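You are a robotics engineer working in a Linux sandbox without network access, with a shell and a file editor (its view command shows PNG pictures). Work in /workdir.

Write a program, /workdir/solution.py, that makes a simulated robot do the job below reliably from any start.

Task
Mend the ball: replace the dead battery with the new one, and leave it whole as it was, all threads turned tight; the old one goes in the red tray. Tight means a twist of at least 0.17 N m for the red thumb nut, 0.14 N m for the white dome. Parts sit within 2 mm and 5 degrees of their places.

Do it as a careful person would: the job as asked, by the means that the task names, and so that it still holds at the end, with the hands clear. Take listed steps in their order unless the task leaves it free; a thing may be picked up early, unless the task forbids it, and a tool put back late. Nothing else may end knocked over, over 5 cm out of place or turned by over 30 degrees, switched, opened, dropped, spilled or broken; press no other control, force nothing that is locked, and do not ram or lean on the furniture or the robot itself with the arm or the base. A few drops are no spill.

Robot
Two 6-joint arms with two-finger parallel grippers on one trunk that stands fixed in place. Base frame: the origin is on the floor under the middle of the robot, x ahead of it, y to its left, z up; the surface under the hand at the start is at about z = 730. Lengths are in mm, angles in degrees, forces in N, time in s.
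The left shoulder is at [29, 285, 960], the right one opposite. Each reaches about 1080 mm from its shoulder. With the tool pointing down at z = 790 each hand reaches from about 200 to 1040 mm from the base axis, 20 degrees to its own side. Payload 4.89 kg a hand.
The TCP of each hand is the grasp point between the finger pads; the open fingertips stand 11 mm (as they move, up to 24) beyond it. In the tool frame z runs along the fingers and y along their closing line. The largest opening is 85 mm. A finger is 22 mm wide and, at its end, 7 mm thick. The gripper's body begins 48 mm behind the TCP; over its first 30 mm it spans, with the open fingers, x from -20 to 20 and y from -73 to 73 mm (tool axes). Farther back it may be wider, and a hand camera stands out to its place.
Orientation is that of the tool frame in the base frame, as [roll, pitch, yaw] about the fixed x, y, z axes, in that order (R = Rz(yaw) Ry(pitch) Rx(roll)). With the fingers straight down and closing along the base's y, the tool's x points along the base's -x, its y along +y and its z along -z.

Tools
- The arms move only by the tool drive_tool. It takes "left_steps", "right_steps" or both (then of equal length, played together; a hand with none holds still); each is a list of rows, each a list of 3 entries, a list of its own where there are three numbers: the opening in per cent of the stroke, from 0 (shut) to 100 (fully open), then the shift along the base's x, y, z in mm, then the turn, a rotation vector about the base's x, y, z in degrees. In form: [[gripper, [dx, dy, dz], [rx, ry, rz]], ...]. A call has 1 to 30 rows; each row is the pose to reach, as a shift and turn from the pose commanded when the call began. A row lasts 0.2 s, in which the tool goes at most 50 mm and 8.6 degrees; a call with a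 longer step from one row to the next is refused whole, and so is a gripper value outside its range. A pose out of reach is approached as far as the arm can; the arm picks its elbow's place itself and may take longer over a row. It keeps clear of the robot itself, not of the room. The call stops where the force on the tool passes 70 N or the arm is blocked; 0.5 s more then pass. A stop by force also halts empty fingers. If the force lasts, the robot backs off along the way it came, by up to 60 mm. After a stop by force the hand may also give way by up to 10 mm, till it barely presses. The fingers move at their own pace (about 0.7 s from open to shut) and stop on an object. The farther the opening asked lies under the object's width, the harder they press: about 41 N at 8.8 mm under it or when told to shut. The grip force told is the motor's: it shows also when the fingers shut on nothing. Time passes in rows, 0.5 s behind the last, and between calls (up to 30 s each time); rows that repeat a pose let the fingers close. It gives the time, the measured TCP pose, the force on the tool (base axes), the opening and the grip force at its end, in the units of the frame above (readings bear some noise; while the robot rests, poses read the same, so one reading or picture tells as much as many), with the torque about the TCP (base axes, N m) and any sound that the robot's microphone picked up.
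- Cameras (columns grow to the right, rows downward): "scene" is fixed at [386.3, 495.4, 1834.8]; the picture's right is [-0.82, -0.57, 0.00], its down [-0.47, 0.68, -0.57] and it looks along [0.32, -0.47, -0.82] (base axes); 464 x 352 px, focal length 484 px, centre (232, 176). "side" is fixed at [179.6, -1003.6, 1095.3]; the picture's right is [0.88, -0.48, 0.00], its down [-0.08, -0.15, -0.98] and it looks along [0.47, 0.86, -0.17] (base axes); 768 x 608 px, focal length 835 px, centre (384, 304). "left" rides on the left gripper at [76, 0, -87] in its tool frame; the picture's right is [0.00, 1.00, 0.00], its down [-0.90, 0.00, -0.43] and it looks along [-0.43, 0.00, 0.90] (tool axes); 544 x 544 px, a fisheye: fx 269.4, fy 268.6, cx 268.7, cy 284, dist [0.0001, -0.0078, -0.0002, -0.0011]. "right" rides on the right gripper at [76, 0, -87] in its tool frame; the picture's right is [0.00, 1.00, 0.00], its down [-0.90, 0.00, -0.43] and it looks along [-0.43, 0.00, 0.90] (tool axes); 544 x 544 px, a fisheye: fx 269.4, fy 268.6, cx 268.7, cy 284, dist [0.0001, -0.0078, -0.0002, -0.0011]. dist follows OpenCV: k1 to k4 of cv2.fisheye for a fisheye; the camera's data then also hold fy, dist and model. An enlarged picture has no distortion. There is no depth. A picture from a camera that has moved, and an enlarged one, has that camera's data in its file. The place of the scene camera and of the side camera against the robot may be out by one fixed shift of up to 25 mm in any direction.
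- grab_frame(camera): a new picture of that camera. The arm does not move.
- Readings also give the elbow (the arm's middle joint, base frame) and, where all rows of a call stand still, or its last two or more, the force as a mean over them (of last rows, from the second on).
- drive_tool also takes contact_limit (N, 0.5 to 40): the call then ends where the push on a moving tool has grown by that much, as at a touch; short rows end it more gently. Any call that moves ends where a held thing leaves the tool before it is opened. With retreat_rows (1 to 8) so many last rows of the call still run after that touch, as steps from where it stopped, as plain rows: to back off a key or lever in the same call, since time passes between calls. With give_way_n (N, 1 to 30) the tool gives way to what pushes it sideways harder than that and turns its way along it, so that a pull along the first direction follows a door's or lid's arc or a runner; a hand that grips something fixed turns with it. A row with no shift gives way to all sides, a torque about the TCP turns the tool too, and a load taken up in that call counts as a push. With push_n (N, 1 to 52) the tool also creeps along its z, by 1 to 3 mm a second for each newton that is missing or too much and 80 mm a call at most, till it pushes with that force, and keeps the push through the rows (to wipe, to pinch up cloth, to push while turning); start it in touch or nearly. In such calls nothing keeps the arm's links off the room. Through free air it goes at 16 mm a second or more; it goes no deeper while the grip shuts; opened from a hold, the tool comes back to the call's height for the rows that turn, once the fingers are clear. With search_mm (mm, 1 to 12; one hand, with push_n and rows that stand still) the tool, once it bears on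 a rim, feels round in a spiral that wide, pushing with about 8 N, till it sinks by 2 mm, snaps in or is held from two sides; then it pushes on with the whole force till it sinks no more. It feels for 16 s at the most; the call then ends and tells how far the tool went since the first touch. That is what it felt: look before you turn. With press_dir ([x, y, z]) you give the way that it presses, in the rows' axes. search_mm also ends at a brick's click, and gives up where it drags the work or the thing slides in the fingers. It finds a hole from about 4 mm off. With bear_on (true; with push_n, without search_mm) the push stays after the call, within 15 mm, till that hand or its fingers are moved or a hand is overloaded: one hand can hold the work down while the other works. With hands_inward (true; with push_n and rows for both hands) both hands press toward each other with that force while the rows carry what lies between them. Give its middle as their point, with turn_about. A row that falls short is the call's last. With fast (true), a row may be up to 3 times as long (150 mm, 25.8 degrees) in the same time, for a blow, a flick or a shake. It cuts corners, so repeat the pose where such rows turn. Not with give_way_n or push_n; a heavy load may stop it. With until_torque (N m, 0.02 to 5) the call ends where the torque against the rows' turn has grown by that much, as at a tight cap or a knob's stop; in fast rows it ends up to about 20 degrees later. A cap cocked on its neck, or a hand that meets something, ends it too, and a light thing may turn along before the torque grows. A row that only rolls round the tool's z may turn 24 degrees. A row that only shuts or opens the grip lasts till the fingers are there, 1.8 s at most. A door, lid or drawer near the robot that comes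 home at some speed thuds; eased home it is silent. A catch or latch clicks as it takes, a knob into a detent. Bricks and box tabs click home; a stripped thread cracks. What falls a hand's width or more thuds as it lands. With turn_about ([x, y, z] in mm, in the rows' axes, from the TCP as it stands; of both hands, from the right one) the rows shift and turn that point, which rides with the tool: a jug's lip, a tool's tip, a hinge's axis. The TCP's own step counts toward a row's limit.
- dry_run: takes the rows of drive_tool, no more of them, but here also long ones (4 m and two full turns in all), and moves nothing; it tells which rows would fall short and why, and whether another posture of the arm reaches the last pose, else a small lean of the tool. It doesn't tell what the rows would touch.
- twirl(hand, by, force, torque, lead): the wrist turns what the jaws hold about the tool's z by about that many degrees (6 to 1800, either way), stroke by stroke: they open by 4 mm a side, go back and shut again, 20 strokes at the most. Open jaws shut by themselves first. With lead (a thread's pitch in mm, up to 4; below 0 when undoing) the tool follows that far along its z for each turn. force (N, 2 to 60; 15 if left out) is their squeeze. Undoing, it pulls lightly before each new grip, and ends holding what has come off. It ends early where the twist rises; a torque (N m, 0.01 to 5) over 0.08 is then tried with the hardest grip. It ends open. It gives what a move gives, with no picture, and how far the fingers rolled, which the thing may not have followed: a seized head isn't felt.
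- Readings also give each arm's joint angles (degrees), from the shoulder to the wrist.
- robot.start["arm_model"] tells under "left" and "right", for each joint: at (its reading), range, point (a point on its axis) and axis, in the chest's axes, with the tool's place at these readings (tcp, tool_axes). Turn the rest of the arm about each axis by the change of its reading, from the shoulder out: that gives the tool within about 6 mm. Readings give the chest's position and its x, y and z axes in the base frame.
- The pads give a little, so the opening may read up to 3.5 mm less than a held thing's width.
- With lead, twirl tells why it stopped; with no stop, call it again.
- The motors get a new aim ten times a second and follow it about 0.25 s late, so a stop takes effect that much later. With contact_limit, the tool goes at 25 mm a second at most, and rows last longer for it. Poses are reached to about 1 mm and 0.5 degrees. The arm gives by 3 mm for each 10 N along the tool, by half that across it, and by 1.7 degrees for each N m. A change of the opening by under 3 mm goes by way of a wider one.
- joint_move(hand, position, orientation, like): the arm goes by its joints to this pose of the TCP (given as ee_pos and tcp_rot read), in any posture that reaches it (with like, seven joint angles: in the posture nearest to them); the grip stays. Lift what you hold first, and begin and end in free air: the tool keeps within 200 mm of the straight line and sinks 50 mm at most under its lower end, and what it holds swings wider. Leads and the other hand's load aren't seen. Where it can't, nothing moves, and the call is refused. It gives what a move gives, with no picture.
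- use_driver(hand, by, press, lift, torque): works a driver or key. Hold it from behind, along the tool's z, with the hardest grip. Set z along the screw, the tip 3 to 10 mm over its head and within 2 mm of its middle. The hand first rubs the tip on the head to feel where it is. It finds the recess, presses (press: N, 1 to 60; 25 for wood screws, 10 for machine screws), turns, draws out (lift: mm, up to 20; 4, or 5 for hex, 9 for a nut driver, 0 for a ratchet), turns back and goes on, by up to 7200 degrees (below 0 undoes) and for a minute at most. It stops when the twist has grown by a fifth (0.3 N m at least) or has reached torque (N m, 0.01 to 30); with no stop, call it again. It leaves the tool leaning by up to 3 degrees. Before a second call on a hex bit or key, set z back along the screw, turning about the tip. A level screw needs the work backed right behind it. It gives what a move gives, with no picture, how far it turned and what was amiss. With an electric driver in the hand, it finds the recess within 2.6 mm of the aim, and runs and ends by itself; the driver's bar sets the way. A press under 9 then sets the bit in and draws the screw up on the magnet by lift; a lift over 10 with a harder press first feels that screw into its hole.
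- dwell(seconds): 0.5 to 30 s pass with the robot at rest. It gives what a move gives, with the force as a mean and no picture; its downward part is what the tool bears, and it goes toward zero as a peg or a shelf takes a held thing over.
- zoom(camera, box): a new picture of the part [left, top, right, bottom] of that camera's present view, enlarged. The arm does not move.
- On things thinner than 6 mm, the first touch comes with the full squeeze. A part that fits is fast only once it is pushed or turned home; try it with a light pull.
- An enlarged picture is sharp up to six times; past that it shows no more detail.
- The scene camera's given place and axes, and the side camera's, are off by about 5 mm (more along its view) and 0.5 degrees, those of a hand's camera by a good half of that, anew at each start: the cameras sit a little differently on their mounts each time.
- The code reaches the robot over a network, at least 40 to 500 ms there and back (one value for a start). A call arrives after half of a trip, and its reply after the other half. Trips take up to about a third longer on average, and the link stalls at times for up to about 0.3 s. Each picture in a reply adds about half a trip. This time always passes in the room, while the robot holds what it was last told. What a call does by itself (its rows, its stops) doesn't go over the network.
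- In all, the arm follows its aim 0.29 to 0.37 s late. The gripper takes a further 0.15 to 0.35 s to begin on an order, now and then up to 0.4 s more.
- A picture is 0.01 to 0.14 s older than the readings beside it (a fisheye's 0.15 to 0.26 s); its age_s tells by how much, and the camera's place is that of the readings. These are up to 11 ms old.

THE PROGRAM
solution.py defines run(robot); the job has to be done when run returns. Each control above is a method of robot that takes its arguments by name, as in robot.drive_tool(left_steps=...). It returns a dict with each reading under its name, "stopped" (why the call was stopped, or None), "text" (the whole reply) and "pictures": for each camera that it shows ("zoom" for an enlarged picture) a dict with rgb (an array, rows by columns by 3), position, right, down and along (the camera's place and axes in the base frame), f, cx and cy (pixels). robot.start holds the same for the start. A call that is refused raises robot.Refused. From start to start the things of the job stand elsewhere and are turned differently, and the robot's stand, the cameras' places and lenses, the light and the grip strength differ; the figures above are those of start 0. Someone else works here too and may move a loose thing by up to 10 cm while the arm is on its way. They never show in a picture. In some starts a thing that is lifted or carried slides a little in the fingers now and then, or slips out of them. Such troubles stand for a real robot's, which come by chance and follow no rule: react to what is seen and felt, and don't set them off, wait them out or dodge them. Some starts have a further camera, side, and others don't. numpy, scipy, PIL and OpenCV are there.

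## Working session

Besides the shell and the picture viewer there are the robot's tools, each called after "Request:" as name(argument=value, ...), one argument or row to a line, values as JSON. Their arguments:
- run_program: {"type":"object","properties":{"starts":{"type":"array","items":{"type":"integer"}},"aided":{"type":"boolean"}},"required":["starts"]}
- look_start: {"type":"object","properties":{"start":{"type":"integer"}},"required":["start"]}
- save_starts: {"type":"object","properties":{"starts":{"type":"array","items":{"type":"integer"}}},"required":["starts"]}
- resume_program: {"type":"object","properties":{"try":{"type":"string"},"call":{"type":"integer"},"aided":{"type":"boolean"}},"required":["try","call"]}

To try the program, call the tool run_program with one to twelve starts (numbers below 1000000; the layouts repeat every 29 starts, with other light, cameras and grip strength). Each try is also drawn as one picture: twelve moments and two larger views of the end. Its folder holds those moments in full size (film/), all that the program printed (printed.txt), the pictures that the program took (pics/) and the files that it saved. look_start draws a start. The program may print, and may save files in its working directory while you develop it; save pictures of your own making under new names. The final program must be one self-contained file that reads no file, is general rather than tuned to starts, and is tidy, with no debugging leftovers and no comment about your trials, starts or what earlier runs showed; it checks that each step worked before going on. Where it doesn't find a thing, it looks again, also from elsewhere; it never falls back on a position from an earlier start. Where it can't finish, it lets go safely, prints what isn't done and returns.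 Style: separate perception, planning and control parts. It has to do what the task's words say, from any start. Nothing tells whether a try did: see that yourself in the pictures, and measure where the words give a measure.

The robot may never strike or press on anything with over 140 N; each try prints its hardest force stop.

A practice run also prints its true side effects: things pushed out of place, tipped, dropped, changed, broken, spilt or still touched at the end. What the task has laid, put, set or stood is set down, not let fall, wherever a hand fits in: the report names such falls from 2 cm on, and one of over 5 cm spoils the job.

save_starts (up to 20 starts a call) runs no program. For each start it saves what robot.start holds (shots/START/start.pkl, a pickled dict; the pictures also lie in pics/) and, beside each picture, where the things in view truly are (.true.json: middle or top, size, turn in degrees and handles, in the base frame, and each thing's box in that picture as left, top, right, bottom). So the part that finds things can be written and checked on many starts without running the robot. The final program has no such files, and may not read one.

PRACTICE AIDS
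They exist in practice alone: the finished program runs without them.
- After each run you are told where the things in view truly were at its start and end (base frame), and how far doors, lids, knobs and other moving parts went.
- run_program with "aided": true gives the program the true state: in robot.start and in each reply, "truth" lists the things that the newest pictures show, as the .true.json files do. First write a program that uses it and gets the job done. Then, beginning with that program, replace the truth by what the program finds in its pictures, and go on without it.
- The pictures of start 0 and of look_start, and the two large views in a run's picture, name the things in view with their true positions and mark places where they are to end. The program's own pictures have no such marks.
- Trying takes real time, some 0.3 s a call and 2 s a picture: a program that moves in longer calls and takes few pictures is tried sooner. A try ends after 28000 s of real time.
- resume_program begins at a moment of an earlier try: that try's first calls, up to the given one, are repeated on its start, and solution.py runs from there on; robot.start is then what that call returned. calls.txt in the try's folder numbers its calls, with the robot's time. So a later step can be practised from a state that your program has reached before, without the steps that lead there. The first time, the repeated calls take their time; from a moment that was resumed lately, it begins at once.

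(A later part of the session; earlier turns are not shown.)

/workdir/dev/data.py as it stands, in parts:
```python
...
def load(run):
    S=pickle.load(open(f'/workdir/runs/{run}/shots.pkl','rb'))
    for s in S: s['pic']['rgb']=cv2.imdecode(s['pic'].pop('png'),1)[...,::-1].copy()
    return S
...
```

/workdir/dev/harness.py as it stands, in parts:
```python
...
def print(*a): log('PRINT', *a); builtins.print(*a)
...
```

```bash
cd /workdir; cat src/d_planning.py
```

```text
# ====================================================================================== planning
# A stance is a pose of the tool as six numbers: x, y, z, and roll, pitch and heading away from fingers-down.

DOWN = np.diag([-1.0, 1.0, -1.0])
WIDE_OPEN = 85
CAMERA = np.array([76, 0, -87])
ROW_TURN = 8
CELL_SIZE = 4
ALL_ROUND = range(0, 360, 15)

Roll = namedtuple('Roll', 'before after width')


def tool_at(stance):
    return pose(stance[:3], turn('xyz', stance[3:]) @ DOWN)


def hand_body(opening):
    """Points all over the fingers, palm, camera and wrist, in the tool's frame."""
    fingers = [(x, side * y, fingertip(opening) - back)
               for x, side, back in lattice((-11, 0, 11), (-1, 1), (0, 8, 16, 25, 35, 45, 57, 70))
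               for y in (opening / 2, finger_span(opening, back))]
    return np.r_[fingers, lattice((-20, 20), (-20, 0, 20), (-48,)), CAMERA + lattice(*[(-22, 0, 22)] * 3),
                 ring(42, -90, 12), ring(45, -145, 12), lattice((-50, 50), range(-150, 151, 50), (-200, -290))]


def grasps(thing, place):
    """The width at which the thing is held, and the tool's poses that take it from above."""
    frame = level_frame(thing, place)
    corners = apply(np.linalg.inv(frame) @ place, thing.solid)
    width = thing.grip_width or np.ptp(corners[:, 1])
    on_edge = thing.is_round and abs(place[2, 2]) < 0.7
    tips = -5 if on_edge else max(corners[:, 2].max() - thing.grip_depth, corners[:, 2].min() + 2.5)
    turns = ALL_ROUND if thing.is_round and not on_edge else (0, 180)
    return width, [frame @ pose(UP * (tips + fingertip(width)), turn('z', angle) @ DOWN) for angle in turns]


def quarter_rolls(thing, place):
    """The ways to roll a fallen thing a quarter turn toward upright: the tool's poses before and after, the width.

    The tool leans far over where the thing lies low, and a little the other way where it stands high.
    """
    place = levelled(thing, place)
    corners, (along, _, top) = apply(place, thing.solid), place[:3, :3].T
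    floor = corners[:, 2].min()
    turns = ALL_ROUND if thing.is_round else (0, 180)
    for axis in [np.cross(top, UP)] if top[2] > -0.7 else [turn('z', angle) @ along for angle in turns]:
        roll = Rotation.from_rotvec(90 * axis, degrees=True).as_matrix()
        after = resting_on(thing, pose(middle(place), roll @ place[:3, :3]), floor)
        pitches, side = ((60, -30), 90) if after[2, 3] > place[2, 3] else ((-30, 60), -90)
        offsets = 11 * np.abs(np.sin(np.radians(pitches))) + 1.5 + floor - (place[2, 3], after[2, 3])
        tips, width = middle(place) + offsets @ (UP, roll.T @ UP), np.ptp(corners @ axis)
        rotation = turn('yz', (pitches[0], np.degrees(np.arctan2(axis[1], axis[0])) + side)) @ DOWN
        tool = pose(tips - rotation[:, 2] * fingertip(width), rotation)
        yield Roll(tool, after @ np.linalg.inv(place) @ tool, width)


def spun(place, angles):
    """The place turned about the vertical through its middle by each of the angles."""
    return [pose(middle(place), turn('z', angle) @ place[:3, :3]) for angle in angles]


class Arm:
    """Where an arm can take its hand."""

    def __init__(self, start, side):
        self.hub = np.add(start['chest position'], start['arm_model'][side]['point'][0])
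        self.sense = np.sign(self.hub[1])
        self.rest = np.array([self.hub[0] + 450, self.hub[1], TABLE_Z + 290, 0, 0, 0])

    def slack(self, points):
        """How far inside the reach, with the fingers down, points lie."""
        stretch = np.sqrt(815 ** 2 - (points[..., 2] - self.hub[2] + 242) ** 2) + 100
        return np.hypot(stretch, 134) - 2 - gap(points, self.hub)

    def within_reach(self, stance):
        outward = (stance[:2] - self.hub[:2]) / gap(stance, self.hub)
        return np.r_[stance[:2] + outward * min(self.slack(stance), 0), stance[2:]]

    def bearing(self, point):
        """The heading at which the wrist is in the middle of its range."""
        offset = point[:2] - self.hub[:2]
        return np.degrees(np.arctan2(offset[1], offset[0]) + self.sense * np.arcsin(134 / gap(point, self.hub)))

    def stance(self, tool):
        roll, pitch, heading = Rotation.from_matrix(tool[:3, :3] @ DOWN).as_euler('xyz', degrees=True)
        bearing = self.bearing(middle(tool))
        return np.r_[middle(tool), roll, pitch, bearing + wrap(heading - bearing)]

    def swing(self, tool):
        return self.stance(tool)[5] - self.bearing(middle(tool))

    def rows(self, stances, step):
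        """The stances after the first, with as many between them as keep each step short."""
        rows = []
        for start, end in itertools.pairwise(stances):
            count = int(max(np.linalg.norm((end - start)[:3]) / step, np.abs(end - start)[3:].sum() / ROW_TURN)) + 1
            rows += [self.within_reach(stance) for stance in np.linspace(start, end, count + 1)[1:]]
        return rows


class Scene:
    """What is known of the table and the things on it, and the ways and places for a hand that follow from it."""

    def __init__(self, ball):
        self.ball = ball
        self.places = {}
        xs, ys = np.arange(350, 1150, CELL_SIZE), np.arange(-600, 600, CELL_SIZE)
        self.spots = lattice(xs, ys, (0,)).reshape(len(xs), len(ys), 3)
        self.bare = np.zeros((len(xs), len(ys)), bool)      # where the table was empty when last seen
        self.ground = self.bare.copy()                      # where the table is known to be
        self.surroundings = np.zeros(self.bare.shape)       # the height to keep over all else

    @property
    def table_z(self):
        return self.ball[2, 3]

    def seat(self, thing):
        return self.ball @ pose(thing.seat)

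    def off_axis(self, place):
        return gap(middle(place), middle(self.ball))

    def visible(self, thing, place):
        """The thing without the part that its seat hides, if it is in its seat."""
        if not thing.sunk or np.linalg.norm(middle(place) - middle(self.seat(thing))) > 6:
            return thing
        bulk, *others = thing.outlines
        corners = np.maximum(bulk.corners, bulk.corners.min(axis=0) + thing.sunk * UP)
        return replace(thing, outlines=(bulk._replace(corners=corners), *others))

    def at(self, grid, points):
        cells = np.rint((points[..., :2] - self.spots[0, 0, :2]) / CELL_SIZE).astype(int)
        cells = np.clip(cells, 0, np.array(grid.shape) - 1)
        return grid[cells[..., 0], cells[..., 1]]

    def footprint(self, corners):
        mask = np.zeros(self.bare.shape, np.uint8)
        cells = (corners[:, 1::-1] - self.spots[0, 0, 1::-1]) / CELL_SIZE
        return cv2.fillConvexPoly(mask, np.rint(hull(cells)).astype(np.int32), 1).astype(bool)

    def relief(self, without=None):
        """The height over the table of the ball and the known things, cell by cell."""
        distance = gap(self.spots, middle(self.ball))
        layers = [(distance < radius) * height for radius, height in BALL_STEPS]
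        for thing, place in self.places.items():
            if thing is not without:
                corners = apply(place, thing.solid)
                layers.append(self.footprint(corners) * (corners[:, 2].max() - self.table_z))
        return ndimage.grey_dilation(np.max(layers, axis=0), 3)

    def obstacles(self, without=None):
        return np.maximum(self.relief(without), self.surroundings)

    def headroom(self):
        """The heights for an empty hand to pass over: the obstacles, and the dome wherever it might be."""
        in_ball = gap(self.spots, middle(self.ball)) < BOWL_RADIUS
        return np.maximum(self.obstacles(), DOME.solid[:, 2].max() * 2 + in_ball * (DOME.seat[2] - 37))

    def depths(self, heights, points):
        """How deep points lie in a relief."""
        return self.table_z + self.at(heights, points) - points[..., 2]

    def note(self, picture):
        """Takes in where a wide picture shows the bare table."""
        spots, eye, relief = self.spots + UP * self.table_z, middle(picture.camera), self.relief()
        pixels = picture.project(spots)
        seen = picture.shows(pixels, 5) & (gap(spots, eye) < 3 * (eye[2] - self.table_z))
        for height in range(6, min(int(eye[2] - self.table_z), 150), 9):
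            seen &= self.depths(relief, spots + (eye - spots) * height / (eye[2] - self.table_z)) < 0
        bare = ndimage.binary_opening(sample(table_top(picture), pixels) > 0.5, iterations=2)
        self.bare[seen] = ndimage.binary_closing(bare, iterations=1)[seen]
        parts, _ = ndimage.label(self.ground | self.bare | (relief > 0))
        self.ground = ndimage.binary_fill_holes(parts == self.at(parts, middle(self.ball)))
        in_front = np.cumsum(self.ground, axis=0) == 0
        steep = np.minimum(3 * CELL_SIZE * ndimage.distance_transform_edt(~self.ground), 200)
        self.surroundings = np.where(in_front & self.ground.any(axis=0), 0, steep)

    def is_near(self, place):
        """Whether a place is over the job's own table."""
        return self.at(ndimage.binary_dilation(self.ground, iterations=5), middle(place))

    def touching(self, tool, opening, heights):
        return np.maximum(self.depths(heights, apply(tool, hand_body(opening))), 0).sum()

    def effort(self, arm, tool, opening, heights):
        """How ill a pose suits the hand: most by what it would touch, a little by how far it turns the wrist."""
        swing = abs(arm.swing(tool))
        return self.touching(tool, opening, heights + 2) + swing / 10 + 1e4 * (swing > 168)

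    def roll_effort(self, arm, roll, heights):
        """Zero for a roll that touches nothing, lies well within reach and leans across the arm."""
        return (self.touching(roll.before, roll.width + 20, heights) + self.touching(roll.after, roll.width + 20, heights)
                + max(abs(abs(arm.swing(roll.before)) - 90) - 20, 0) + max(90 - arm.slack(middle(roll.before)), 0))

    def route(self, start, goal, body, margin, heights, step):
        """Stances that take a body up, over all that stands on its way, by a margin, and down to the goal."""
        count = int(max(gap(start, goal) / step, np.abs(goal - start)[3:].sum() / ROW_TURN)) + 1
        line = np.linspace(start, goal, 3 * count + 1)
        lifts = [margin + self.depths(heights, apply(tool_at(stance), body)).max() for stance in line]
        floor = ndimage.maximum_filter1d(line[:, 2] + np.maximum(lifts, 0), 7)
        line[:, 2] = np.minimum(np.maximum.accumulate(floor), np.maximum.accumulate(floor[::-1])[::-1])
        return [*line[::3], goal]

    def over(self, arm, target, heading, back, height):
        """The stance so far back from and over a target, or as much higher as is clear."""
        stance = arm.within_reach(np.r_[target + turn('z', heading) @ (-back, 0, height), 0, 0, heading])
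        body = apply(tool_at(stance), hand_body(WIDE_OPEN))
        stance[2] += max(self.depths(self.headroom(), body).max() + 18, 0)
        return arm.within_reach(stance)

    def views(self, arm, thing, place):
        """Two stances, a quarter turn apart, from which the hand's camera has a clear view of a thing."""
        heights, bearing = self.obstacles(without=thing), arm.bearing(middle(place))
        top = np.r_[place[:2, 3], apply(place, thing.solid)[:, 2].max()]
        swings = np.arange(-165, 166, 30)
        stances = [self.over(arm, top, bearing + swing, 25, 55) for swing in swings]
        costs = np.abs(swings) / 10.0
        for index, stance in enumerate(stances):
            sight = np.linspace(middle(place), apply(tool_at(stance), CAMERA), 25)
            costs[index] += stance[2] + gap(stance, top) + np.maximum(self.depths(heights, sight), 0).sum()
        first = np.argmin(costs[:-3] + costs[3:])
        return sorted([stances[first], stances[first + 3]], key=lambda stance: -abs(stance[5] - bearing))

    def roominess(self, thing, arms):
        """A score for each cell as a place for the thing: free all round, near the ball, far from the table's edge."""
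        free = self.bare & self.ground & (self.relief(without=thing) <= 0)
        room = CELL_SIZE * ndimage.distance_transform_edt(free) - thing.radius
        inland = CELL_SIZE * np.cumsum(self.ground, axis=0) - thing.radius
        slack = np.min([arm.slack(self.spots + UP * (self.table_z + 130)) for arm in arms], axis=0)
        score = (np.minimum(room, 35) + 0.2 * np.minimum(inland, 100) - 0.08 * gap(self.spots, middle(self.ball))
                 + np.minimum(slack - 20, 0))
        return np.where((room > 6) & (slack > 0), score, -np.inf)

    def lying_at(self, thing, place, spot):
        return resting_on(thing, pose(spot, levelled(thing, place)[:3, :3]), self.table_z)

    def parking(self, thing, place, arms):
        """The best places, turned every way, where the arms can put a thing down lying as it does; maybe none."""
        scores = self.roominess(thing, arms)
        best = np.unravel_index(np.argmax(scores), scores.shape)
        return spun(self.lying_at(thing, place, self.spots[best]), ALL_ROUND) if np.isfinite(scores[best]) else []

    def rolling_places(self, thing, place, arm):
        """The places where the arm has the most room to roll the thing, lying as it does; maybe none."""
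        scores = self.roominess(thing, [arm])[::4, ::4]
        heights = ndimage.grey_dilation(self.obstacles(without=thing), 5)
        model = self.lying_at(thing, place, middle(place))
        roll, options = next(quarter_rolls(thing, model)), []
        for spot, score in zip(self.spots[::4, ::4][np.isfinite(scores)], scores[np.isfinite(scores)]):
            angles = arm.bearing(spot) + np.array([90, -90]) - arm.stance(roll.before)[5]
            for option in spun(self.lying_at(thing, place, spot), angles):
                move = option @ np.linalg.inv(model)
                effort = self.roll_effort(arm, Roll(move @ roll.before, move @ roll.after, roll.width), heights)
                options.append((effort - 0.1 * score, option))
        return [option for _, option in sorted(options, key=lambda pair: pair[0])[:1]]
```

```bash
cd /workdir; head -c 28000 src/e_control.py
```

```text
# ======================================================================================= control

ATTEMPTS = 12
FOUND, STILL_THERE = 0.55, 0.45         # the least quality of a match
TIGHTER = 0.08                          # N m over the twist asked for
HEAVIEST = 2                            # N: more than any part weighs, less than the ball does
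WIGGLES = ((0, 0, 0), (0, 0, 0), (0.9, 0, 0), (-0.9, 0, 0), (0, 0.9, 0), (0, -0.9, 0), (0, 0, 2), (0, 0, -2))


class Mishap(Exception):
    """A step went wrong in a way that another attempt may mend."""


class GiveUp(Exception):
    """The job can't be finished."""


class Hand:
    """Moves one hand, keeps track of what it holds and takes its camera's pictures."""

    def __init__(self, robot, side):
        self.robot, self.side, self.reading = robot, side, robot.start
        self.arm = Arm(robot.start, side)
        self.stance, self.opening = self.arm.stance(self.tool), WIDE_OPEN      # as commanded
        self.load, self.grip, self.load_width = None, None, 0       # what it holds, and that thing's place in it
        self.lens, self.cast = robot.start['pictures'][side], np.zeros(2)
        axes = Rotation.from_matrix(np.transpose([self.lens[name] for name in ('right', 'down', 'along')]))
        self.mount = np.linalg.inv(self.tool) @ pose(self.lens['position'], axes.as_matrix())

    def read(self, name):
        return self.reading[f'{self.side}_{name}']

    @property
    def tool(self):
        return pose(self.read('ee_pos'), turn('xyz', self.read('tcp_rot')))

    @property
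    def width(self):
        return self.read('gripper_width')

    @property
    def load_place(self):
        return self.tool @ self.grip

    def picture(self, data):
        return Picture(data, self.tool, self.mount, self.width, self.cast)

    def look(self):
        return self.picture(self.robot.grab_frame(camera=self.side)['pictures'][self.side])

    def zoom(self, place, radius):
        view = View(self.lens, self.tool, self.mount, self.width)
        half = np.clip(view.scale(middle(place)) * radius, 45, 250)
        centre = np.clip(view.project(middle(place)), half, view.size - half)
        box = [int(edge) for edge in np.r_[centre - half, centre + half]]
        return self.picture(self.robot.zoom(camera=self.side, box=box)['pictures']['zoom'])

    def follow(self, stances, step, **guard):
        """Drives through stances; True if the touch that it was to feel for ended the move."""
        rows = self.arm.rows([self.stance, *stances], step)
        rows += rows[-1:] * 2
        while rows:
            leg = list(itertools.takewhile(lambda row: np.abs(row - self.stance)[3:].sum() < 150, rows[:30]))
            rows = rows[len(leg):]
            if self.drive(leg, guard):
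                return True
        self.stance = 0.8 * self.stance + 0.2 * self.arm.stance(self.tool)
        return False

    def drive(self, leg, guard):
        start, back = self.stance, tool_at(self.stance)[:3, :3].T
        steps = [[min(100, 100 * self.opening / WIDE_OPEN), (row - start)[:3].tolist(),
                  Rotation.from_matrix(tool_at(row)[:3, :3] @ back).as_rotvec(degrees=True).tolist()] for row in leg]
        self.reading = self.robot.drive_tool(**{f'{self.side}_steps': steps}, **guard)
        stop, self.stance = self.reading['stopped'], leg[-1]
        touched = bool(stop) and 'as much as was asked' in stop
        if touched:
            way = self.stance - start
            self.stance = start + way * ((middle(self.tool) - start[:3]) @ way[:3]) / max(way[:3] @ way[:3], 1e-6)
        elif stop:
            self.stance = self.arm.stance(self.tool)
        if self.load and (self.width < self.load_width - 6 or 'left the tool' in (stop or '')):
            lost, self.load = self.load, None
            raise Mishap(f'the {lost.name} slipped out')
        if stop and not touched:
            raise Mishap(stop)
        return touched

    def move(self, tool, step=10, **guard):
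        return self.follow([self.arm.stance(tool)], step, **guard)

    def rise(self, height, step=10, **guard):
        return self.follow([self.stance + np.r_[UP * height, 0, 0, 0]], step, **guard)

    def open_to(self, opening):
        self.opening = min(opening, WIDE_OPEN)
        self.rise(0)

    def weigh(self):
        self.reading = self.robot.dwell(seconds=1)
        return -self.read('ft_force')[2]

    def hold(self, thing, grip):
        self.load, self.grip, self.load_width = thing, grip, self.width

    def twirl(self, **options):
        """Turns what is between the fingers till the robot tells of a stop; gives that, or '' if none comes."""
        for _ in range(5):
            self.reading = self.robot.twirl(hand=self.side, **options)
            self.stance = self.arm.stance(self.tool)
            self.opening = 0 if self.read('grip_force') > 5 else self.width
            if self.reading['stopped']:
                break
        return self.reading['stopped'] or ''


class Worker:
    """Finds, takes and puts down things, with either hand."""

    def __init__(self, robot):
        self.hands = [Hand(robot, side) for side in ('left', 'right')]
        self.scene = None
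        self.attempt = 0

    # ----- getting about

    def hand_for(self, *places):
        """The hand that works on the ball if it reaches all the places, else the one that reaches them best."""
        def slack(hand):
            return min(hand.arm.slack(middle(place) + 50 * UP) for place in places)

        return self.hands[0] if slack(self.hands[0]) > 0 else max(self.hands, key=slack)

    def travel(self, hand, stance, opening=None):
        """Takes a hand to a stance, over all that is in the way, once the other hand is out of it."""
        for other in self.hands:
            if other is not hand and gap(other.stance, other.arm.rest) > 10 and stance is not hand.arm.rest:
                self.travel(other, other.arm.rest, WIDE_OPEN)
        body = hand_body(max(hand.width, opening or 0))
        if hand.load:
            body, heights = np.r_[body, apply(hand.grip, hand.load.bulk)], self.scene.obstacles(without=hand.load)
            hand.follow(self.scene.route(hand.stance, stance, body, 12, np.maximum(heights, 25), 12), 12)
            return
        route = self.scene.route(hand.stance, stance, body, 15, self.scene.headroom(), 30)
        if opening is not None and opening != hand.opening:
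            hand.follow(route[:1], 20)
            hand.opening = opening
        hand.follow(route, 30)

    # ----- looking

    def find_ball(self):
        for x, y in ((620, 170), (540, 250), (700, 200)):
            pictures = []
            for hand in self.hands:
                hand.follow([np.array([x, y * hand.arm.sense, TABLE_Z + 350, 0, -30, 0])], 35)
                hand.cast = hand.cast + colour_cast(hand.look())
                pictures.append(hand.look())
            dome = spot_dome(pictures, TABLE_Z + DOME.seat[2])
            if dome is not None:
                break
        else:
            raise GiveUp('the ball is nowhere to be seen')
        self.scene = Scene(raised(dome, -DOME.seat[2]))
        self.scene.places[DOME] = dome
        for hand, picture in zip(self.hands, pictures):
            self.scene.note(picture)
            hand.follow([hand.arm.rest], 35)
        self.hands.sort(key=lambda hand: -hand.arm.slack(middle(dome)))
        return pictures

    def calibrate(self):
        """Finds how each camera sits on its hand, and just where the ball stands, from the dome's knob."""
        for hand in self.hands:
            knob, pictures = raised(self.scene.seat(DOME), 30), []
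            for swing, back, height in ((115, 0, 50), (60, -40, 60), (0, 0, 110), (-60, 50, 50), (-115, 0, 50)):
                heading = hand.arm.bearing(middle(knob)) + swing
                self.travel(hand, self.scene.over(hand.arm, middle(knob), heading, back, height), WIDE_OPEN)
                pictures.append(hand.zoom(knob, 40))
                if abs(swing) > 90:
                    self.glance(hand)
            first = hand is self.hands[0]
            if first:
                self.feel_knob(hand, self.fit_knob(pictures, (10, 10, 3)).place)
            match = self.fit_knob(pictures, (5, 5, 0.1) if first else (0.3, 0.3, 0.1))
            hand.mount = hand.mount @ nudged(np.eye(4), match.mount_change)
            if first:
                self.scene.ball = raised(match.place, -DOME.seat[2])
                self.scene.places[DOME] = match.place

    def fit_knob(self, pictures, spread):
        match = fit(KNOB, pictures, self.scene.seat(DOME), np.r_[spread, 0.01, 0.01, 0.01],
                    reaches=(12, 10, 7, 4, 2, 1.5), calibrate=True)
        if match.quality < STILL_THERE:
            raise GiveUp("the dome's knob can't be made out")
        return match

    def feel_knob(self, hand, dome):
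        """Takes the ball's height from a light touch of the shut fingers on the knob."""
        top = DOME.solid[:, 2].max() + fingertip(0)
        self.travel(hand, np.r_[middle(dome) + UP * (top + 10), 0, 0, hand.stance[5]], 0)
        if not hand.rise(-25, 0.8, contact_limit=2.5):
            raise GiveUp("the dome's knob isn't where it was seen")
        self.scene.ball = pose(np.r_[dome[:2, 3], hand.tool[2, 3] - top - DOME.seat[2]])

    def glance(self, hand):
        if hand.load:
            self.scene.places[hand.load] = hand.load_place
        picture = hand.look()
        self.scene.note(picture)
        return picture

    def inspect(self, thing, rough):
        """The thing's place, measured from two sides, or None if it isn't near the rough one."""
        hand, pictures = self.hand_for(rough), []
        for stance in self.scene.views(hand.arm, thing, rough):
            self.travel(hand, stance, WIDE_OPEN)
            pictures.append(hand.zoom(rough, 1.1 * thing.radius + 18))
        match = measure(self.scene.visible(thing, rough), pictures, rough, self.scene.table_z)
        return match.place if match.quality > FOUND else None

    def lookouts(self):
        """Wide pictures of the table, from ever more places."""
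        yield self.glance(max(self.hands, key=lambda hand: gap(hand.stance, hand.arm.rest)))
        for ahead, left, swing in ((0, 0, 0), (-60, 150, 0), (-60, -150, 0), (0, 120, -90), (0, -120, 90),
                                   (-120, 0, 150), (20, 250, 0), (20, -250, 0)):
            target = middle(self.scene.ball) + (ahead, left, 0)
            hand = self.hand_for(pose(target))
            self.travel(hand, self.scene.over(hand.arm, target, swing, 0, 240), WIDE_OPEN)
            yield self.glance(hand)

    def locate(self, thing):
        """The thing's place: looks where it was last, then all over the table."""
        def candidates():
            if thing in self.scene.places:
                yield self.scene.places[thing]
            for picture in self.lookouts():
                yield from list(filter(self.scene.is_near, sightings(thing, picture, self.scene.ball)))[:2]

        for rough in candidates():
            self.scene.places[thing] = rough
            place = self.inspect(thing, rough)
            if place is not None:
                self.scene.places[thing] = place
                return place
            del self.scene.places[thing]
        raise GiveUp(f'the {thing.name} is nowhere to be seen')

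    def confirm(self, hand, thing, place):
        match = fit(self.scene.visible(thing, place), [hand.zoom(place, thing.radius + 18)], place, RESTING)
        if match.quality < STILL_THERE or gap(middle(match.place), middle(place)) > 5:
            raise Mishap(f"the {thing.name} isn't where it was")

    def gauge(self, hand):
        """Measures how the load sits between the fingers."""
        thing, place = hand.load, hand.load_place
        picture, spread = hand.zoom(place, thing.radius + 15), IN_HAND * (1, 1, 1, 1, thing.lean_shows, 1)
        match = fit(thing, [picture], place, spread, hand.tool[:3, :3])
        if match.quality < STILL_THERE:
            raise Mishap(f'the {thing.name} has shifted in the fingers')
        hand.grip = np.linalg.inv(hand.tool) @ match.place

    # ----- taking and putting down

    def grasp(self, hand, thing, place, goal=None):
        """The tool's pose for taking a thing, such that it suits the thing's goal too, and the width there."""
        width, tools = grasps(thing, place)
        opening, heights = width + thing.grip_slack, self.scene.obstacles(without=thing)
        moves = [np.eye(4)] if goal is None or thing.is_round else [np.eye(4), goal @ np.linalg.inv(place)]
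        tool = min(tools, key=lambda tool: sum(self.scene.effort(hand.arm, move @ tool, opening, heights)
                                               for move in moves))
        if hand.arm.slack(middle(tool)) < 0:
            raise GiveUp(f'the {thing.name} is out of reach')
        return tool, width

    def enclose(self, hand, thing, place, tool, width):
        """Brings the open fingers round a thing, seeing on the way that it is still there."""
        self.travel(hand, hand.arm.stance(tool @ pose(UP * -(thing.grip_depth + 14))), width + thing.grip_slack)
        self.confirm(hand, thing, place)
        if hand.move(tool, 3, contact_limit=6):
            raise Mishap(f'the fingers met something on their way round the {thing.name}')
        self.confirm(hand, thing, place)

    def pick(self, hand, thing, place, tool, width):
        self.enclose(hand, thing, place, tool, width)
        hand.open_to(0)
        if abs(hand.width - width + 1) > 3.5:
            hand.open_to(width + thing.grip_slack)
            raise Mishap(f'the fingers missed the {thing.name}')
        hand.hold(thing, np.linalg.inv(tool) @ place)
        self.lift(hand)

    def lift(self, hand):
        """Draws the load off its place; puts it back if it is caught or brings the ball along."""
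        thing, start = hand.load, hand.stance
        if hand.rise(thing.entry, 3, contact_limit=12) or hand.weigh() > HEAVIEST:
            hand.follow([start], 1.5)
            self.let_go(hand)
            raise Mishap(f'the {thing.name} is caught')

    def carry(self, hand, goals, height):
        """Holds the load so high over whichever of the goals suits the hand best, and gives that goal."""
        heights, to_tool = self.scene.obstacles(without=hand.load), np.linalg.inv(hand.grip)
        opening = hand.load_width + hand.load.grip_slack
        goal = min(goals, key=lambda goal: self.scene.effort(hand.arm, goal @ to_tool, opening, heights))
        self.travel(hand, hand.arm.stance(raised(goal, height) @ to_tool))
        return goal

    def lower(self, hand, goal, height):
        """Lowers the load from so high over its goal till it touches; gives how far over the goal that is."""
        self.gauge(hand)
        to_tool = np.linalg.inv(hand.grip)
        hand.move(raised(goal, height) @ to_tool, 4)
        hand.move(raised(goal, -8) @ to_tool, 1.2, contact_limit=4)
        return hand.load_place[2, 3] - goal[2, 3]

    def let_go(self, hand):
        thing, hand.load = hand.load, None
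        self.scene.places[thing] = hand.load_place
        hand.open_to(hand.load_width + thing.grip_slack)

    def put_down(self, hand, places):
        if not places:
            raise GiveUp(f'there is no room for the {hand.load.name}')
        self.lower(hand, self.carry(hand, places, 15), 12)
        self.let_go(hand)

    def park(self, hand, arms):
        """Sets the load down on a free part of the table that the arms reach."""
        self.glance(hand)
        self.put_down(hand, self.scene.parking(hand.load, hand.load_place, arms))

    def recover(self):
        """After a mishap: puts down whatever is still held, by feel alone."""
        for hand in self.hands:
            if hand.load:
                try:
                    self.glance(hand)
                    places = self.scene.parking(hand.load, hand.load_place, [hand.arm])
                    if places:
                        self.carry(hand, places, 35)
                    hand.rise(self.scene.table_z + fingertip(0) + 2 - hand.stance[2], 1.5, contact_limit=4)
                    self.let_go(hand)
                except Mishap as mishap:
                    print(f'While putting down: {mishap}.')

    def set_upright(self, thing, place):
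        """Rolls a fallen thing a quarter turn toward upright, or first moves it to where there is room for that."""
        hand, heights = max(self.hands, key=lambda hand: hand.arm.slack(middle(place))), self.scene.obstacles(thing)
        roll = min(quarter_rolls(thing, place), key=lambda roll: self.scene.roll_effort(hand.arm, roll, heights))
        lies_level = np.allclose(place, self.scene.lying_at(thing, place, middle(place)), atol=(0.05, 0.05, 0.05, 1.5))
        if not lies_level or self.scene.roll_effort(hand.arm, roll, heights) > 5:
            self.pick(hand, thing, place, *self.grasp(hand, thing, place))
            self.glance(hand)
            self.put_down(hand, self.scene.rolling_places(thing, hand.load_place, hand.arm))
            return
        self.pick(hand, thing, place, roll.before, roll.width)
        hand.follow([hand.arm.stance(raised(tool, 24)) for tool in (roll.before, roll.after)], 8)
        hand.move(raised(roll.after, 8), 4)
        hand.move(raised(roll.after, -4), 0.8, contact_limit=3)
        self.let_go(hand)


class Job(Worker):
    """The steps of the job, each tried till it is seen to be done."""

    def __init__(self, robot):
        super().__init__(robot)
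        self.tightened = set()
        self.to_do = [(f'take off the {thing.name}', thing, self.is_off, self.take_off) for thing in (DOME, NUT, DECK)]
        self.to_do += [('put the dead battery in the tray', DEAD_BATTERY, self.is_in_tray, self.put_in_tray)]
        self.to_do += [(f'fit the {thing.name}', thing, self.is_fitted, self.put_in)
                       for thing in (NEW_BATTERY, DECK, NUT, DOME)]
        self.to_do += [('see that the dead battery lies in the tray', DEAD_BATTERY, self.is_in_tray, self.put_in_tray)]

    def mend(self):
        pictures = self.find_ball()
        for thing, picture in itertools.product((TRAY, NEW_BATTERY), pictures):
            for rough in filter(self.scene.is_near, sightings(thing, picture, self.scene.ball)):
                self.scene.places.setdefault(thing, rough)
        self.calibrate()
        for thing in (TRAY, NEW_BATTERY):
            self.locate(thing)
        while self.to_do:
            self.achieve(*self.to_do[0][1:])
            self.to_do.pop(0)

    def achieve(self, thing, is_done, act):
        if thing not in self.scene.places:
            self.scene.places[thing] = self.scene.seat(thing)
        for self.attempt in range(ATTEMPTS + 1):
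            try:
                place = self.locate(thing)
                if is_done(thing, place):
                    return
                if self.attempt < ATTEMPTS:
                    act(thing, place)
            except Mishap as mishap:
                print(f'Trying again: {mishap}.')
                self.recover()
        raise GiveUp(f'all attempts with the {thing.name} failed')

    # ----- what is seen to be done

    def is_off(self, thing, place):
        return self.scene.off_axis(place) > BOWL_RADIUS + thing.radius / 2

    def is_on_thread(self, thing, place):
        height = place[2, 3] - self.scene.seat(thing)[2, 3]
        return bool(thing.pitch) and self.scene.off_axis(place) < 3 and tilt_of(place) < 8 \
            and -2 < height < thing.travel + 2.5

    def is_seated(self, thing, place):
        error = np.linalg.inv(self.scene.seat(thing)) @ place
        return (np.abs(middle(error)) < (2, 2, 1.6)).all() and tilt_of(error) < 4 \
            and (thing.is_round or abs(yaw_of(error)) < 4)

    def is_fitted(self, thing, place):
        return self.is_seated(thing, place) and (not thing.pitch or thing in self.tightened)

    def is_in_tray(self, thing, place):
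        if self.scene.off_axis(place) < BOWL_RADIUS:
            return False
        corners = apply(np.linalg.inv(self.locate(TRAY)) @ place, thing.solid)
        return (np.abs(corners[:, :2]) < TRAY.solid.max(axis=0)[:2]).all() and corners[:, 2].min() < -5

    # ----- the steps

    def take_off(self, thing, place):
        if thing is DECK and self.attempt == 0:
            self.scene.ball = pose(middle(self.scene.ball), turn('z', yaw_of(place)))
        hand = self.hand_for(place)
        tool, width = self.grasp(hand, thing, place)
        if self.is_on_thread(thing, place):
            self.enclose(hand, thing, place, tool, width)
            stop = hand.twirl(by=-1440, force=30, lead=-thing.pitch)
            if 'come off' not in stop:
                hand.open_to(width + thing.grip_slack)
                raise Mishap(f"the {thing.name} didn't come off its thread")
            hand.hold(thing, np.linalg.inv(tool) @ place)
            self.lift(hand)
        else:
            self.pick(hand, thing, place, tool, width)
        self.park(hand, [hand.arm])

    def fetch(self, thing, place, goal):
        """Picks a thing up with a hand that reaches its goal; if none reaches both, passes it on and gives None."""
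        hand = self.hand_for(place, goal)
        direct = min(hand.arm.slack(middle(end) + 50 * UP) for end in (place, goal)) > 0
        hand = hand if direct else self.hand_for(place)
        self.pick(hand, thing, place, *self.grasp(hand, thing, place, goal if direct else None))
        if direct:
            return hand
        self.park(hand, [other.arm for other in self.hands])
        return None

    def put_in_tray(self, thing, place):
        tray = self.scene.places[TRAY]
        lying = turn('z', yaw_of(tray) - yaw_of(place)) @ levelled(thing, place)[:3, :3]
        goal = resting_on(thing, pose(middle(tray), lying), self.scene.table_z + TRAY_FLOOR)
        hand = self.fetch(thing, place, goal)
        if hand:
            goal = self.carry(hand, spun(goal, (0, 180)), 40)
            self.confirm(hand, TRAY, tray)
            self.lower(hand, goal, 12)
            self.let_go(hand)

    def put_in(self, thing, place):
        if thing in self.tightened:         # tight but not home: the thread is crossed
            self.tightened.remove(thing)
            self.take_off(thing, place)
        elif self.is_on_thread(thing, place):
            self.tighten(thing, place)
        elif tilt_of(place) > 45:
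            self.set_upright(thing, place)
        else:
            self.insert(thing, place)

    def insert(self, thing, place):
        seat = raised(self.scene.seat(thing), thing.travel)
        hand = self.fetch(thing, place, seat)
        if hand:
            seat = self.carry(hand, spun(seat, ALL_ROUND if thing.is_round else (0,)), thing.entry + 6)
            for x, y, yaw in WIGGLES:
                if self.lower(hand, seat @ pose((x, y, 0), turn('z', yaw)), thing.entry) < 2:
                    self.let_go(hand)
                    return
                hand.move(raised(seat, thing.entry) @ np.linalg.inv(hand.grip), 3)
            raise Mishap(f"the {thing.name} doesn't go in")

    def tighten(self, thing, place):
        hand = self.hand_for(place)
        place = pose(np.r_[self.scene.ball[:2, 3], place[2, 3]])
        tool, width = self.grasp(hand, thing, place)
        self.enclose(hand, thing, place, tool, width)
        stop = hand.twirl(by=1440, force=20, lead=thing.pitch, torque=thing.tight + TIGHTER)
        hand.open_to(width + thing.grip_slack)
        self.scene.places[thing] = self.scene.seat(thing)
        if 'torque asked for' not in stop:
            raise Mishap(f"the {thing.name} didn't come tight")
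        self.tightened.add(thing)

    def finish(self):
        """Lets go of what is held and takes the hands clear."""
        if self.scene:
            self.recover()
            for hand in sorted(self.hands, key=lambda hand: -gap(hand.stance, hand.arm.rest)):
                self.travel(hand, hand.arm.rest, WIDE_OPEN)


def run(robot):
    job = Job(robot)
    for part in (job.mend, job.finish):
        try:
            part()
        except (GiveUp, Mishap, robot.Refused) as trouble:
            print(f'Stopped: {trouble}.')
    print('Not done: ' + ', '.join(step[0] for step in job.to_do) + '.' if job.to_do else 'The ball is mended.')
```

```bash
cd /workdir; cat dev/load.py; cat dev/harness.py; cat dev/mkresume.py; cat dev/build.sh
```

```text
import sys; sys.path.insert(0,'/workdir/dev')
import glob
for _f in sorted(glob.glob('/workdir/src/*.py')): exec(compile(open(_f).read(),_f,'exec'))
from data import load, sheet
np.set_printoptions(precision=2,suppress=True,linewidth=200)
BYNAME={'white dome':DOME,'red thumb nut':NUT,'electronics deck':DECK,'dead battery':DEAD_BATTERY,'new battery':NEW_BATTERY,'red tray':TRAY}
RUNS=['012_start1','012_start4','014_start6','014_start7','014_start8','014_start12','014_start15','014_start20']
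def tpose(t): return pose(t['centre'],turn('z',t['yaw']))
def old(run,verbose=False):
    S=load(run); M={}; C={}
    def mk(s):
        side=s['side']; r=s['readings']; d=s['pic']; tool=pose(r[side+'_ee_pos'],turn('xyz',r[side+'_tcp_rot']))
        if side not in M:
            M[side]=np.linalg.inv(tool)@pose(d['position'],Rotation.from_matrix(np.array([d['right'],d['down'],d['along']]).T).as_matrix())
            C[side]=colour_cast(Picture(d,tool,M[side],85,(0,0)))
        p=Picture(d,tool,M[side],r[side+'_gripper_width'],C[side]); p.rgb=d['rgb']; return p
    for s in S[:2]: mk(s)
    for side in M:
        K=[s for s in S if s['tag']=='calib' and s['side']==side and s['pic'].get('model')!='fisheye']
        if not K: continue
        c=np.array(K[0]['truth']['white dome']['centre'])
        m=fit(KNOB,[mk(s) for s in K],pose(c+[3,-3,0]),np.array([10,10,.2,.01,.01,.01]),reaches=(10,7,4,2,1.5),calibrate=True)
        M[side]=M[side]@nudged(np.eye(4),m.mount_change)
        if verbose: print(run,side,middle(m.place)-c,'q %.2f'%m.quality,m.mount_change,'cast',C[side])
    for s in S: s['mk']=(lambda s=s: mk(s))
    return S
def draw(p,thing,place,im=None):
    im=p.rgb.copy() if im is None else im
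    for V,_,face in thing.outlines:
        if face and p.facing(middle(place),face*place[:3,2])<.25: continue
        P,N=outline(p,V,place)
        for b in p.project(apply(place,P)): cv2.circle(im,tuple(int(v) for v in b),2,(0,255,255),-1)
    return im
import pickle
THINGS={t.name:t for t in (DOME,NUT,DECK,DEAD_BATTERY,NEW_BATTERY,TRAY,KNOB)}
TRUE={'deck':'electronics deck','knob':'white dome'}
class Dump:
    def __init__(s,run):
        s.run=run; d=pickle.load(open(f'/workdir/runs/{run}/dump.pkl','rb')); s.shots,s.events,s.scene=d['shots'],d['events'],d['scene']
    def pic(s,i):
        h=s.shots[i]; d=dict(h['pic']); d['rgb']=cv2.imdecode(d['png'],1)[...,::-1].copy()
        p=Picture(d,h['tool'],h['mount'],h['width'],h['cast']); p.rgb=d['rgb']; return p
    def truth(s,i,name): return s.shots[i]['truth'].get(TRUE.get(name,name))
    def overlay(s,e,place=None): return [draw(s.pic(i),THINGS[e['thing']],e['place'] if place is None else place) for i in e['pics']]
    def event(s,i): return [e for e in s.events if i in e['pics']][-1]
    def grid(s):
        g=s.scene; return np.dstack([g['bare']*255,g['ground']*120,g['surroundings']])[::-1,::-1].astype(np.uint8)


# ======================= DEV HARNESS (never part of the final file) =======================
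import pickle, builtins, traceback, time as _time
np.set_printoptions(precision=1, suppress=True, linewidth=200)
_LOG = open('log.txt', 'w')
_NAMES = {'white dome': 'white dome', 'red thumb nut': 'red thumb nut', 'deck': 'electronics deck', 'dead battery': 'dead battery', 'new battery': 'new battery', 'red tray': 'red tray', 'knob': 'white dome'}
class _D: truth = {}; shots = []; n = 0; t = 0; tag = ''; job = None; events = []
def log(*a): builtins.print(f'[{_D.n} {_D.t:.0f}s]', *a, file=_LOG, flush=True)
def print(*a): log('PRINT', *a); builtins.print(*a)
class _Spy:
    def __init__(s, robot): s._r = robot; s.start = robot.start; s.Refused = robot.Refused; s._note(robot.start, 'start')
    def _note(s, r, name):
        _D.t = r.get('t', _D.t)
        if r.get('stopped') and 'as much as was asked' not in r['stopped']: log('  STOP', name, r['stopped'][:160], [r.get(h.side + '_ee_pos') for h in (_D.job.hands if _D.job else []) if h.load])
        if name == 'twirl': log('  twirl', r.get('fingers rolled'))
        extra = [l for l in r['text'].split('\n') if 'heard' in l]
        if extra: log('  ', extra)
        held = [_NAMES[h.load.name] for h in (_D.job.hands if _D.job else []) if h.load]
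        for t in r.get('truth') or []:
            o = _D.truth.get(t['name'])
            if o and t['name'] not in held and name != 'twirl' and 'centre' in t and 'centre' in o and (np.abs(np.subtract(o['centre'], t['centre'])).max() > 3 or abs(o['tilt'] - t['tilt']) > 3):
                log('  MOVED', t['name'], o['centre'], o['yaw'], '->', t['centre'], t['yaw'], t['tilt'])
            _D.truth[t['name']] = t
        return r
    def __getattr__(s, name):
        def call(**kw):
            _D.n += 1
            return s._note(getattr(s._r, name)(**kw), name)
        return call
def _err(thing, place):
    t = _D.truth.get(_NAMES[thing.name])
    if not t: return f'{middle(place)} yaw {yaw_of(place):.1f} tilt {tilt_of(place):.1f}'
    return f"{middle(place)} err {middle(place) - t['centre']} yaw {0 if thing.is_round else wrap(yaw_of(place) - t['yaw']):.1f} tilt {tilt_of(place):.1f}/{t['tilt']}"
def _wrap(owner, name, after=None, before=None):
    f = owner[name] if isinstance(owner, dict) else getattr(owner, name)
    def g(*a, **k):
        old = _D.tag
        if before: _D.tag = before(*a, **k) or old
        try: r = f(*a, **k)
        finally: _D.tag = old
        if after: after(r, *a, **k)
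        return r
    if isinstance(owner, dict): owner[name] = g
    else: setattr(owner, name, g)
def _keep(p, hand, data):
    d = {k: v for k, v in data.items() if k != 'rgb'}; d['png'] = cv2.imencode('.png', data['rgb'][..., ::-1])[1]
    sc = _D.job.scene
    _D.shots.append(dict(tag=_D.tag, side=hand.side, pic=d, call=_D.n, truth={k: v for k, v in _D.truth.items() if k in _NAMES.values() or k == 'ball robot'}, tool=hand.tool, mount=hand.mount.copy(), width=hand.width, cast=hand.cast,
                         ball=sc and sc.ball, places=sc and {k.name: v for k, v in sc.places.items()}, load=hand.load and (hand.load.name, hand.grip)))
    p.index = len(_D.shots) - 1
_fit0 = fit
def _fit(thing, pictures, guess, spread, *a, **k):
    m = _fit0(thing, pictures, guess, spread, *a, **k)
    if _D.tag.split(' ')[0] in ('confirm', 'gauge', 'knob'):
        log('   ', _D.tag, [p.index for p in pictures], 'q %.2f' % m.quality, 'shift', middle(m.place) - middle(guess), _err(thing, m.place), '' if m.mount_change is None else m.mount_change)
        _D.events.append(dict(kind=_D.tag, thing=thing.name, pics=[p.index for p in pictures], guess=guess, place=m.place, q=m.quality))
    return m
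fit = _fit
def _measured(m, thing, pictures, rough, z):
    log('    measure', thing.name, [p.index for p in pictures], 'q %.2f' % m.quality, 'rough off', middle(rough) - middle(m.place), _err(thing, m.place))
    _D.events.append(dict(kind='measure', thing=thing.name, pics=[p.index for p in pictures], guess=rough, place=m.place, q=m.quality))
_wrap(globals(), 'measure', _measured)
_wrap(Hand, 'picture', _keep)
_wrap(Worker, 'inspect', before=lambda s, t, r: 'inspect ' + t.name)
_wrap(Worker, 'confirm', before=lambda s, h, t, r: 'confirm ' + t.name)
_wrap(Worker, 'gauge', before=lambda s, h: 'gauge ' + h.load.name)
_wrap(Worker, 'glance', before=lambda s, h: 'glance')
_wrap(Worker, 'find_ball', before=lambda s: 'survey', after=lambda r, s: log('ball', middle(s.scene.ball), s.hands[0].side, [h.cast * 100 for h in s.hands]))
_wrap(Worker, 'calibrate', before=lambda s: 'calib', after=lambda r, s: log('ball', middle(s.scene.ball)))
_wrap(Worker, 'fit_knob', before=lambda *a: 'knob')
_wrap(Worker, 'lower', after=lambda r, s, h, g, z: log('  lowered %.1f' % r, _err(h.load, h.load_place), 'F', h.read('ft_force'), 'stance', h.stance))
_wrap(Hand, 'weigh', after=lambda r, h: log('  weight %.1f' % r))
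_wrap(Worker, 'pick', after=lambda r, s, h, *a: log('  picked', h.side, h.width, h.stance))
for _n in ('take_off', 'put_in_tray', 'insert', 'tighten', 'set_upright'):
    if hasattr(Job, _n): _wrap(Job, _n, before=lambda s, t, p, _n=_n: log(_n, t.name, 'attempt', s.attempt))
_wrap(Job, '__init__', after=lambda r, s, robot: setattr(_D, 'job', s))
_run0 = run
def run(robot):
    try: _run0(_Spy(robot))
    except Exception: print(traceback.format_exc())
    finally:
        sc = _D.job.scene
        log('cpu %.0f' % _time.process_time(), 'pictures', len(_D.shots))
        pickle.dump(dict(shots=_D.shots, events=_D.events, scene=sc and dict(bare=sc.bare, ground=sc.ground, surroundings=sc.surroundings)), open('dump.pkl', 'wb'))
"""mkresume.py run call steps_left experiment.py: builds a dev solution.py that goes on from that call of that run"""
import sys,pickle,base64,zlib,subprocess,numpy as np
run,call,left,exp=sys.argv[1],int(sys.argv[2]),int(sys.argv[3]),sys.argv[4]
d=pickle.load(open(f'/workdir/runs/{run}/dump.pkl','rb')); st=pickle.load(open('/workdir/shots/0/start.pkl','rb'))
S=[s for s in d['shots'] if s['call']<=call]; last=S[-1]
hands={}
for side in ('left','right'):
    mine=[s for s in d['shots'] if s['side']==side]; lens={k:v for k,v in [s for s in mine if s['pic'].get('model')=='fisheye'][0]['pic'].items() if k!='png'}
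    late=[s for s in mine if s['tag']!='calib' and s['call']>40]
    hands[side]=dict(lens=lens,mount=(late or mine)[-1]['mount'],cast=mine[-1]['cast'])
log=open(f'/workdir/runs/{run}/log.txt').read().split('\n')
places=dict(last['places'])
for e in d['events']:
    if e['kind']=='measure' and e['q']>.55 and d['shots'][e['pics'][-1]]['call']<=call and e['pics'][-1]==len(S)-1: places[e['thing']]=e['place']
state=dict(hands=hands,first='left' if ' left ' in log[0] else 'right',ball=last['ball'],places=places,load=last['load'],side=last['side'],scene=d['scene'],left=left,call=call,
           arm_model=st['arm_model'],chest=st['chest position'])
def plain(o):
    if isinstance(o,np.ndarray): return ('A',o.tolist()) if o.size<100 else ('B',o.shape,str(o.dtype),o.tobytes())
    if isinstance(o,dict): return {k:plain(v) for k,v in o.items()}
    if isinstance(o,(list,tuple)): return [plain(v) for v in o]
    return o.item() if isinstance(o,np.generic) else o
blob=base64.b85encode(zlib.compress(pickle.dumps(plain(state),4),9)).decode()
open('/tmp/v/state.py','w').write(f'''
import base64, zlib
def _unplain(o):
    if isinstance(o, tuple): return np.array(o[1]) if o[0] == 'A' else np.frombuffer(o[3], o[2]).reshape(o[1]).copy()
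    if isinstance(o, dict): return {{k: _unplain(v) for k, v in o.items()}}
    return [_unplain(v) for v in o] if isinstance(o, list) else o
_S = _unplain(pickle.loads(zlib.decompress(base64.b85decode({blob!r}))))
_BY = {{t.name: t for t in (DOME, NUT, DECK, DEAD_BATTERY, NEW_BATTERY, TRAY)}}
_spy0 = _Spy.__init__
def _spy1(s, robot):
    _spy0(s, robot); _D.n = _S['call']
    s.start = dict(robot.start, arm_model=_S['arm_model'], pictures={{k: dict(h['lens'], rgb=np.zeros((544, 544, 3), np.uint8)) for k, h in _S['hands'].items()}})
    s.start.setdefault('chest position', _S['chest'])
_Spy.__init__ = _spy1
def _restore(s):
    s.scene = Scene(_S['ball']); s.scene.places = {{_BY[k]: v for k, v in _S['places'].items()}}
    for k, v in _S['scene'].items(): setattr(s.scene, k, v)
    s.hands.sort(key=lambda h: h.side != _S['first'])
    for h in s.hands:
        h.mount, h.cast = _S['hands'][h.side]['mount'], _S['hands'][h.side]['cast']
        h.opening = 0 if h.read('grip_force') > 5 else h.width
        if _S['load'] and h.side == _S['side']: h.hold(_BY[_S['load'][0]], _S['load'][1])
    s.to_do = s.to_do[-_S['left']:]
    log('ball', middle(s.scene.ball), s.hands[0].side, 'resumed')
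def _mend(s):
    _restore(s); experiment(s)
Job.mend = _mend
''')
subprocess.run(['/workdir/dev/build.sh','dev','/tmp/v/state.py',exp])
print('resume',run,'call',call,'last picture at call',last['call'],last['tag'],'load',last['load'] and last['load'][0],list(places))
#!/bin/sh
# build.sh [dev [extra files]]: solution.py from src/*.py, with the logging harness if dev
cd /workdir; cat src/*.py > solution.py
if [ "$1" = dev ]; then shift; cat dev/harness.py "$@" >> solution.py; fi
python -m py_compile solution.py && wc -l solution.py
```

```bash
cd /workdir; ls; ls shots | head -40 | tr '\n' ' '; python - <<'E'
import pickle, numpy as np
np.set_printoptions(precision=2, suppress=True, linewidth=160)
s=pickle.load(open('shots/0/start.pkl','rb'))
for side in ('left','right'):
    print(side)
    for k,v in s['arm_model'][side].items(): print(' ',k,v)
print({k:v for k,v in s['arm_model'].items() if k not in('left','right')})
E
```

```text
__pycache__
dev
pics
runs
shots
solution.py
src
start0
0 1 10 11 12 13 14 15 16 17 18 19 2 20 21 22 23 24 25 26 27 28 3 4 5 6 7 8 9 left
  at [12.79, 3.47, 0.0, 93.45, 96.92, 90.0, 12.79]
  range [[-170.0, 170.0], [-95.0, 112.0], [0.0, 0.0], [2.0, 164.0], [-66.0, 273.0], [-170.0, 170.0], [-175.0, 175.0]]
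  point [[60.0, 420.0, 0.0], [29.5, 285.4, 0.0], [29.5, 285.4, 0.0], [83.6, 407.5, 424.2], [463.1, 321.3, 376.9], [434.9, 197.5, 376.9], [532.4, 175.3, 276.9]]
  axis [[0.0, 0.0, -1.0], [0.2214, 0.9752, 0.0], [0.0, 0.0, 0.0], [0.2214, 0.9752, 0.0], [-0.2214, -0.9752, 0.0], [0.9752, -0.2214, 0.0], [0.0001, 0.0001, 1.0]]
  slides [False, False, False, False, False, False, False]
  tcp [532.4, 175.3, 134.9]
  tool_axes [[-1.0, 0.0, 0.0001], [0.0, 1.0, -0.0001], [-0.0001, -0.0001, -1.0]]
right
  at [1.0, 13.68, 0.0, 91.74, 105.42, 90.0, 1.0]
  range [[-170.0, 170.0], [-95.0, 112.0], [0.0, 0.0], [2.0, 164.0], [-66.0, 273.0], [-170.0, 170.0], [-175.0, 175.0]]
  point [[60.0, -420.0, 0.0], [57.6, -282.0, 0.0], [57.6, -282.0, 0.0], [160.4, -411.2, 412.9], [538.2, -404.6, 308.8], [536.0, -277.7, 308.8], [636.0, -275.9, 208.8]]
  axis [[0.0, 0.0, 1.0], [-0.0175, 0.9998, 0.0], [0.0, 0.0, 0.0], [-0.0175, 0.9998, 0.0], [0.0175, -0.9998, 0.0], [-0.9998, -0.0175, -0.0001], [0.0001, 0.0, -1.0]]
  slides [False, False, False, False, False, False, False]
  tcp [636.0, -275.9, 66.7]
  tool_axes [[-1.0, 0.0, -0.0001], [0.0, 1.0, 0.0], [0.0001, 0.0, -1.0]]
{}
```

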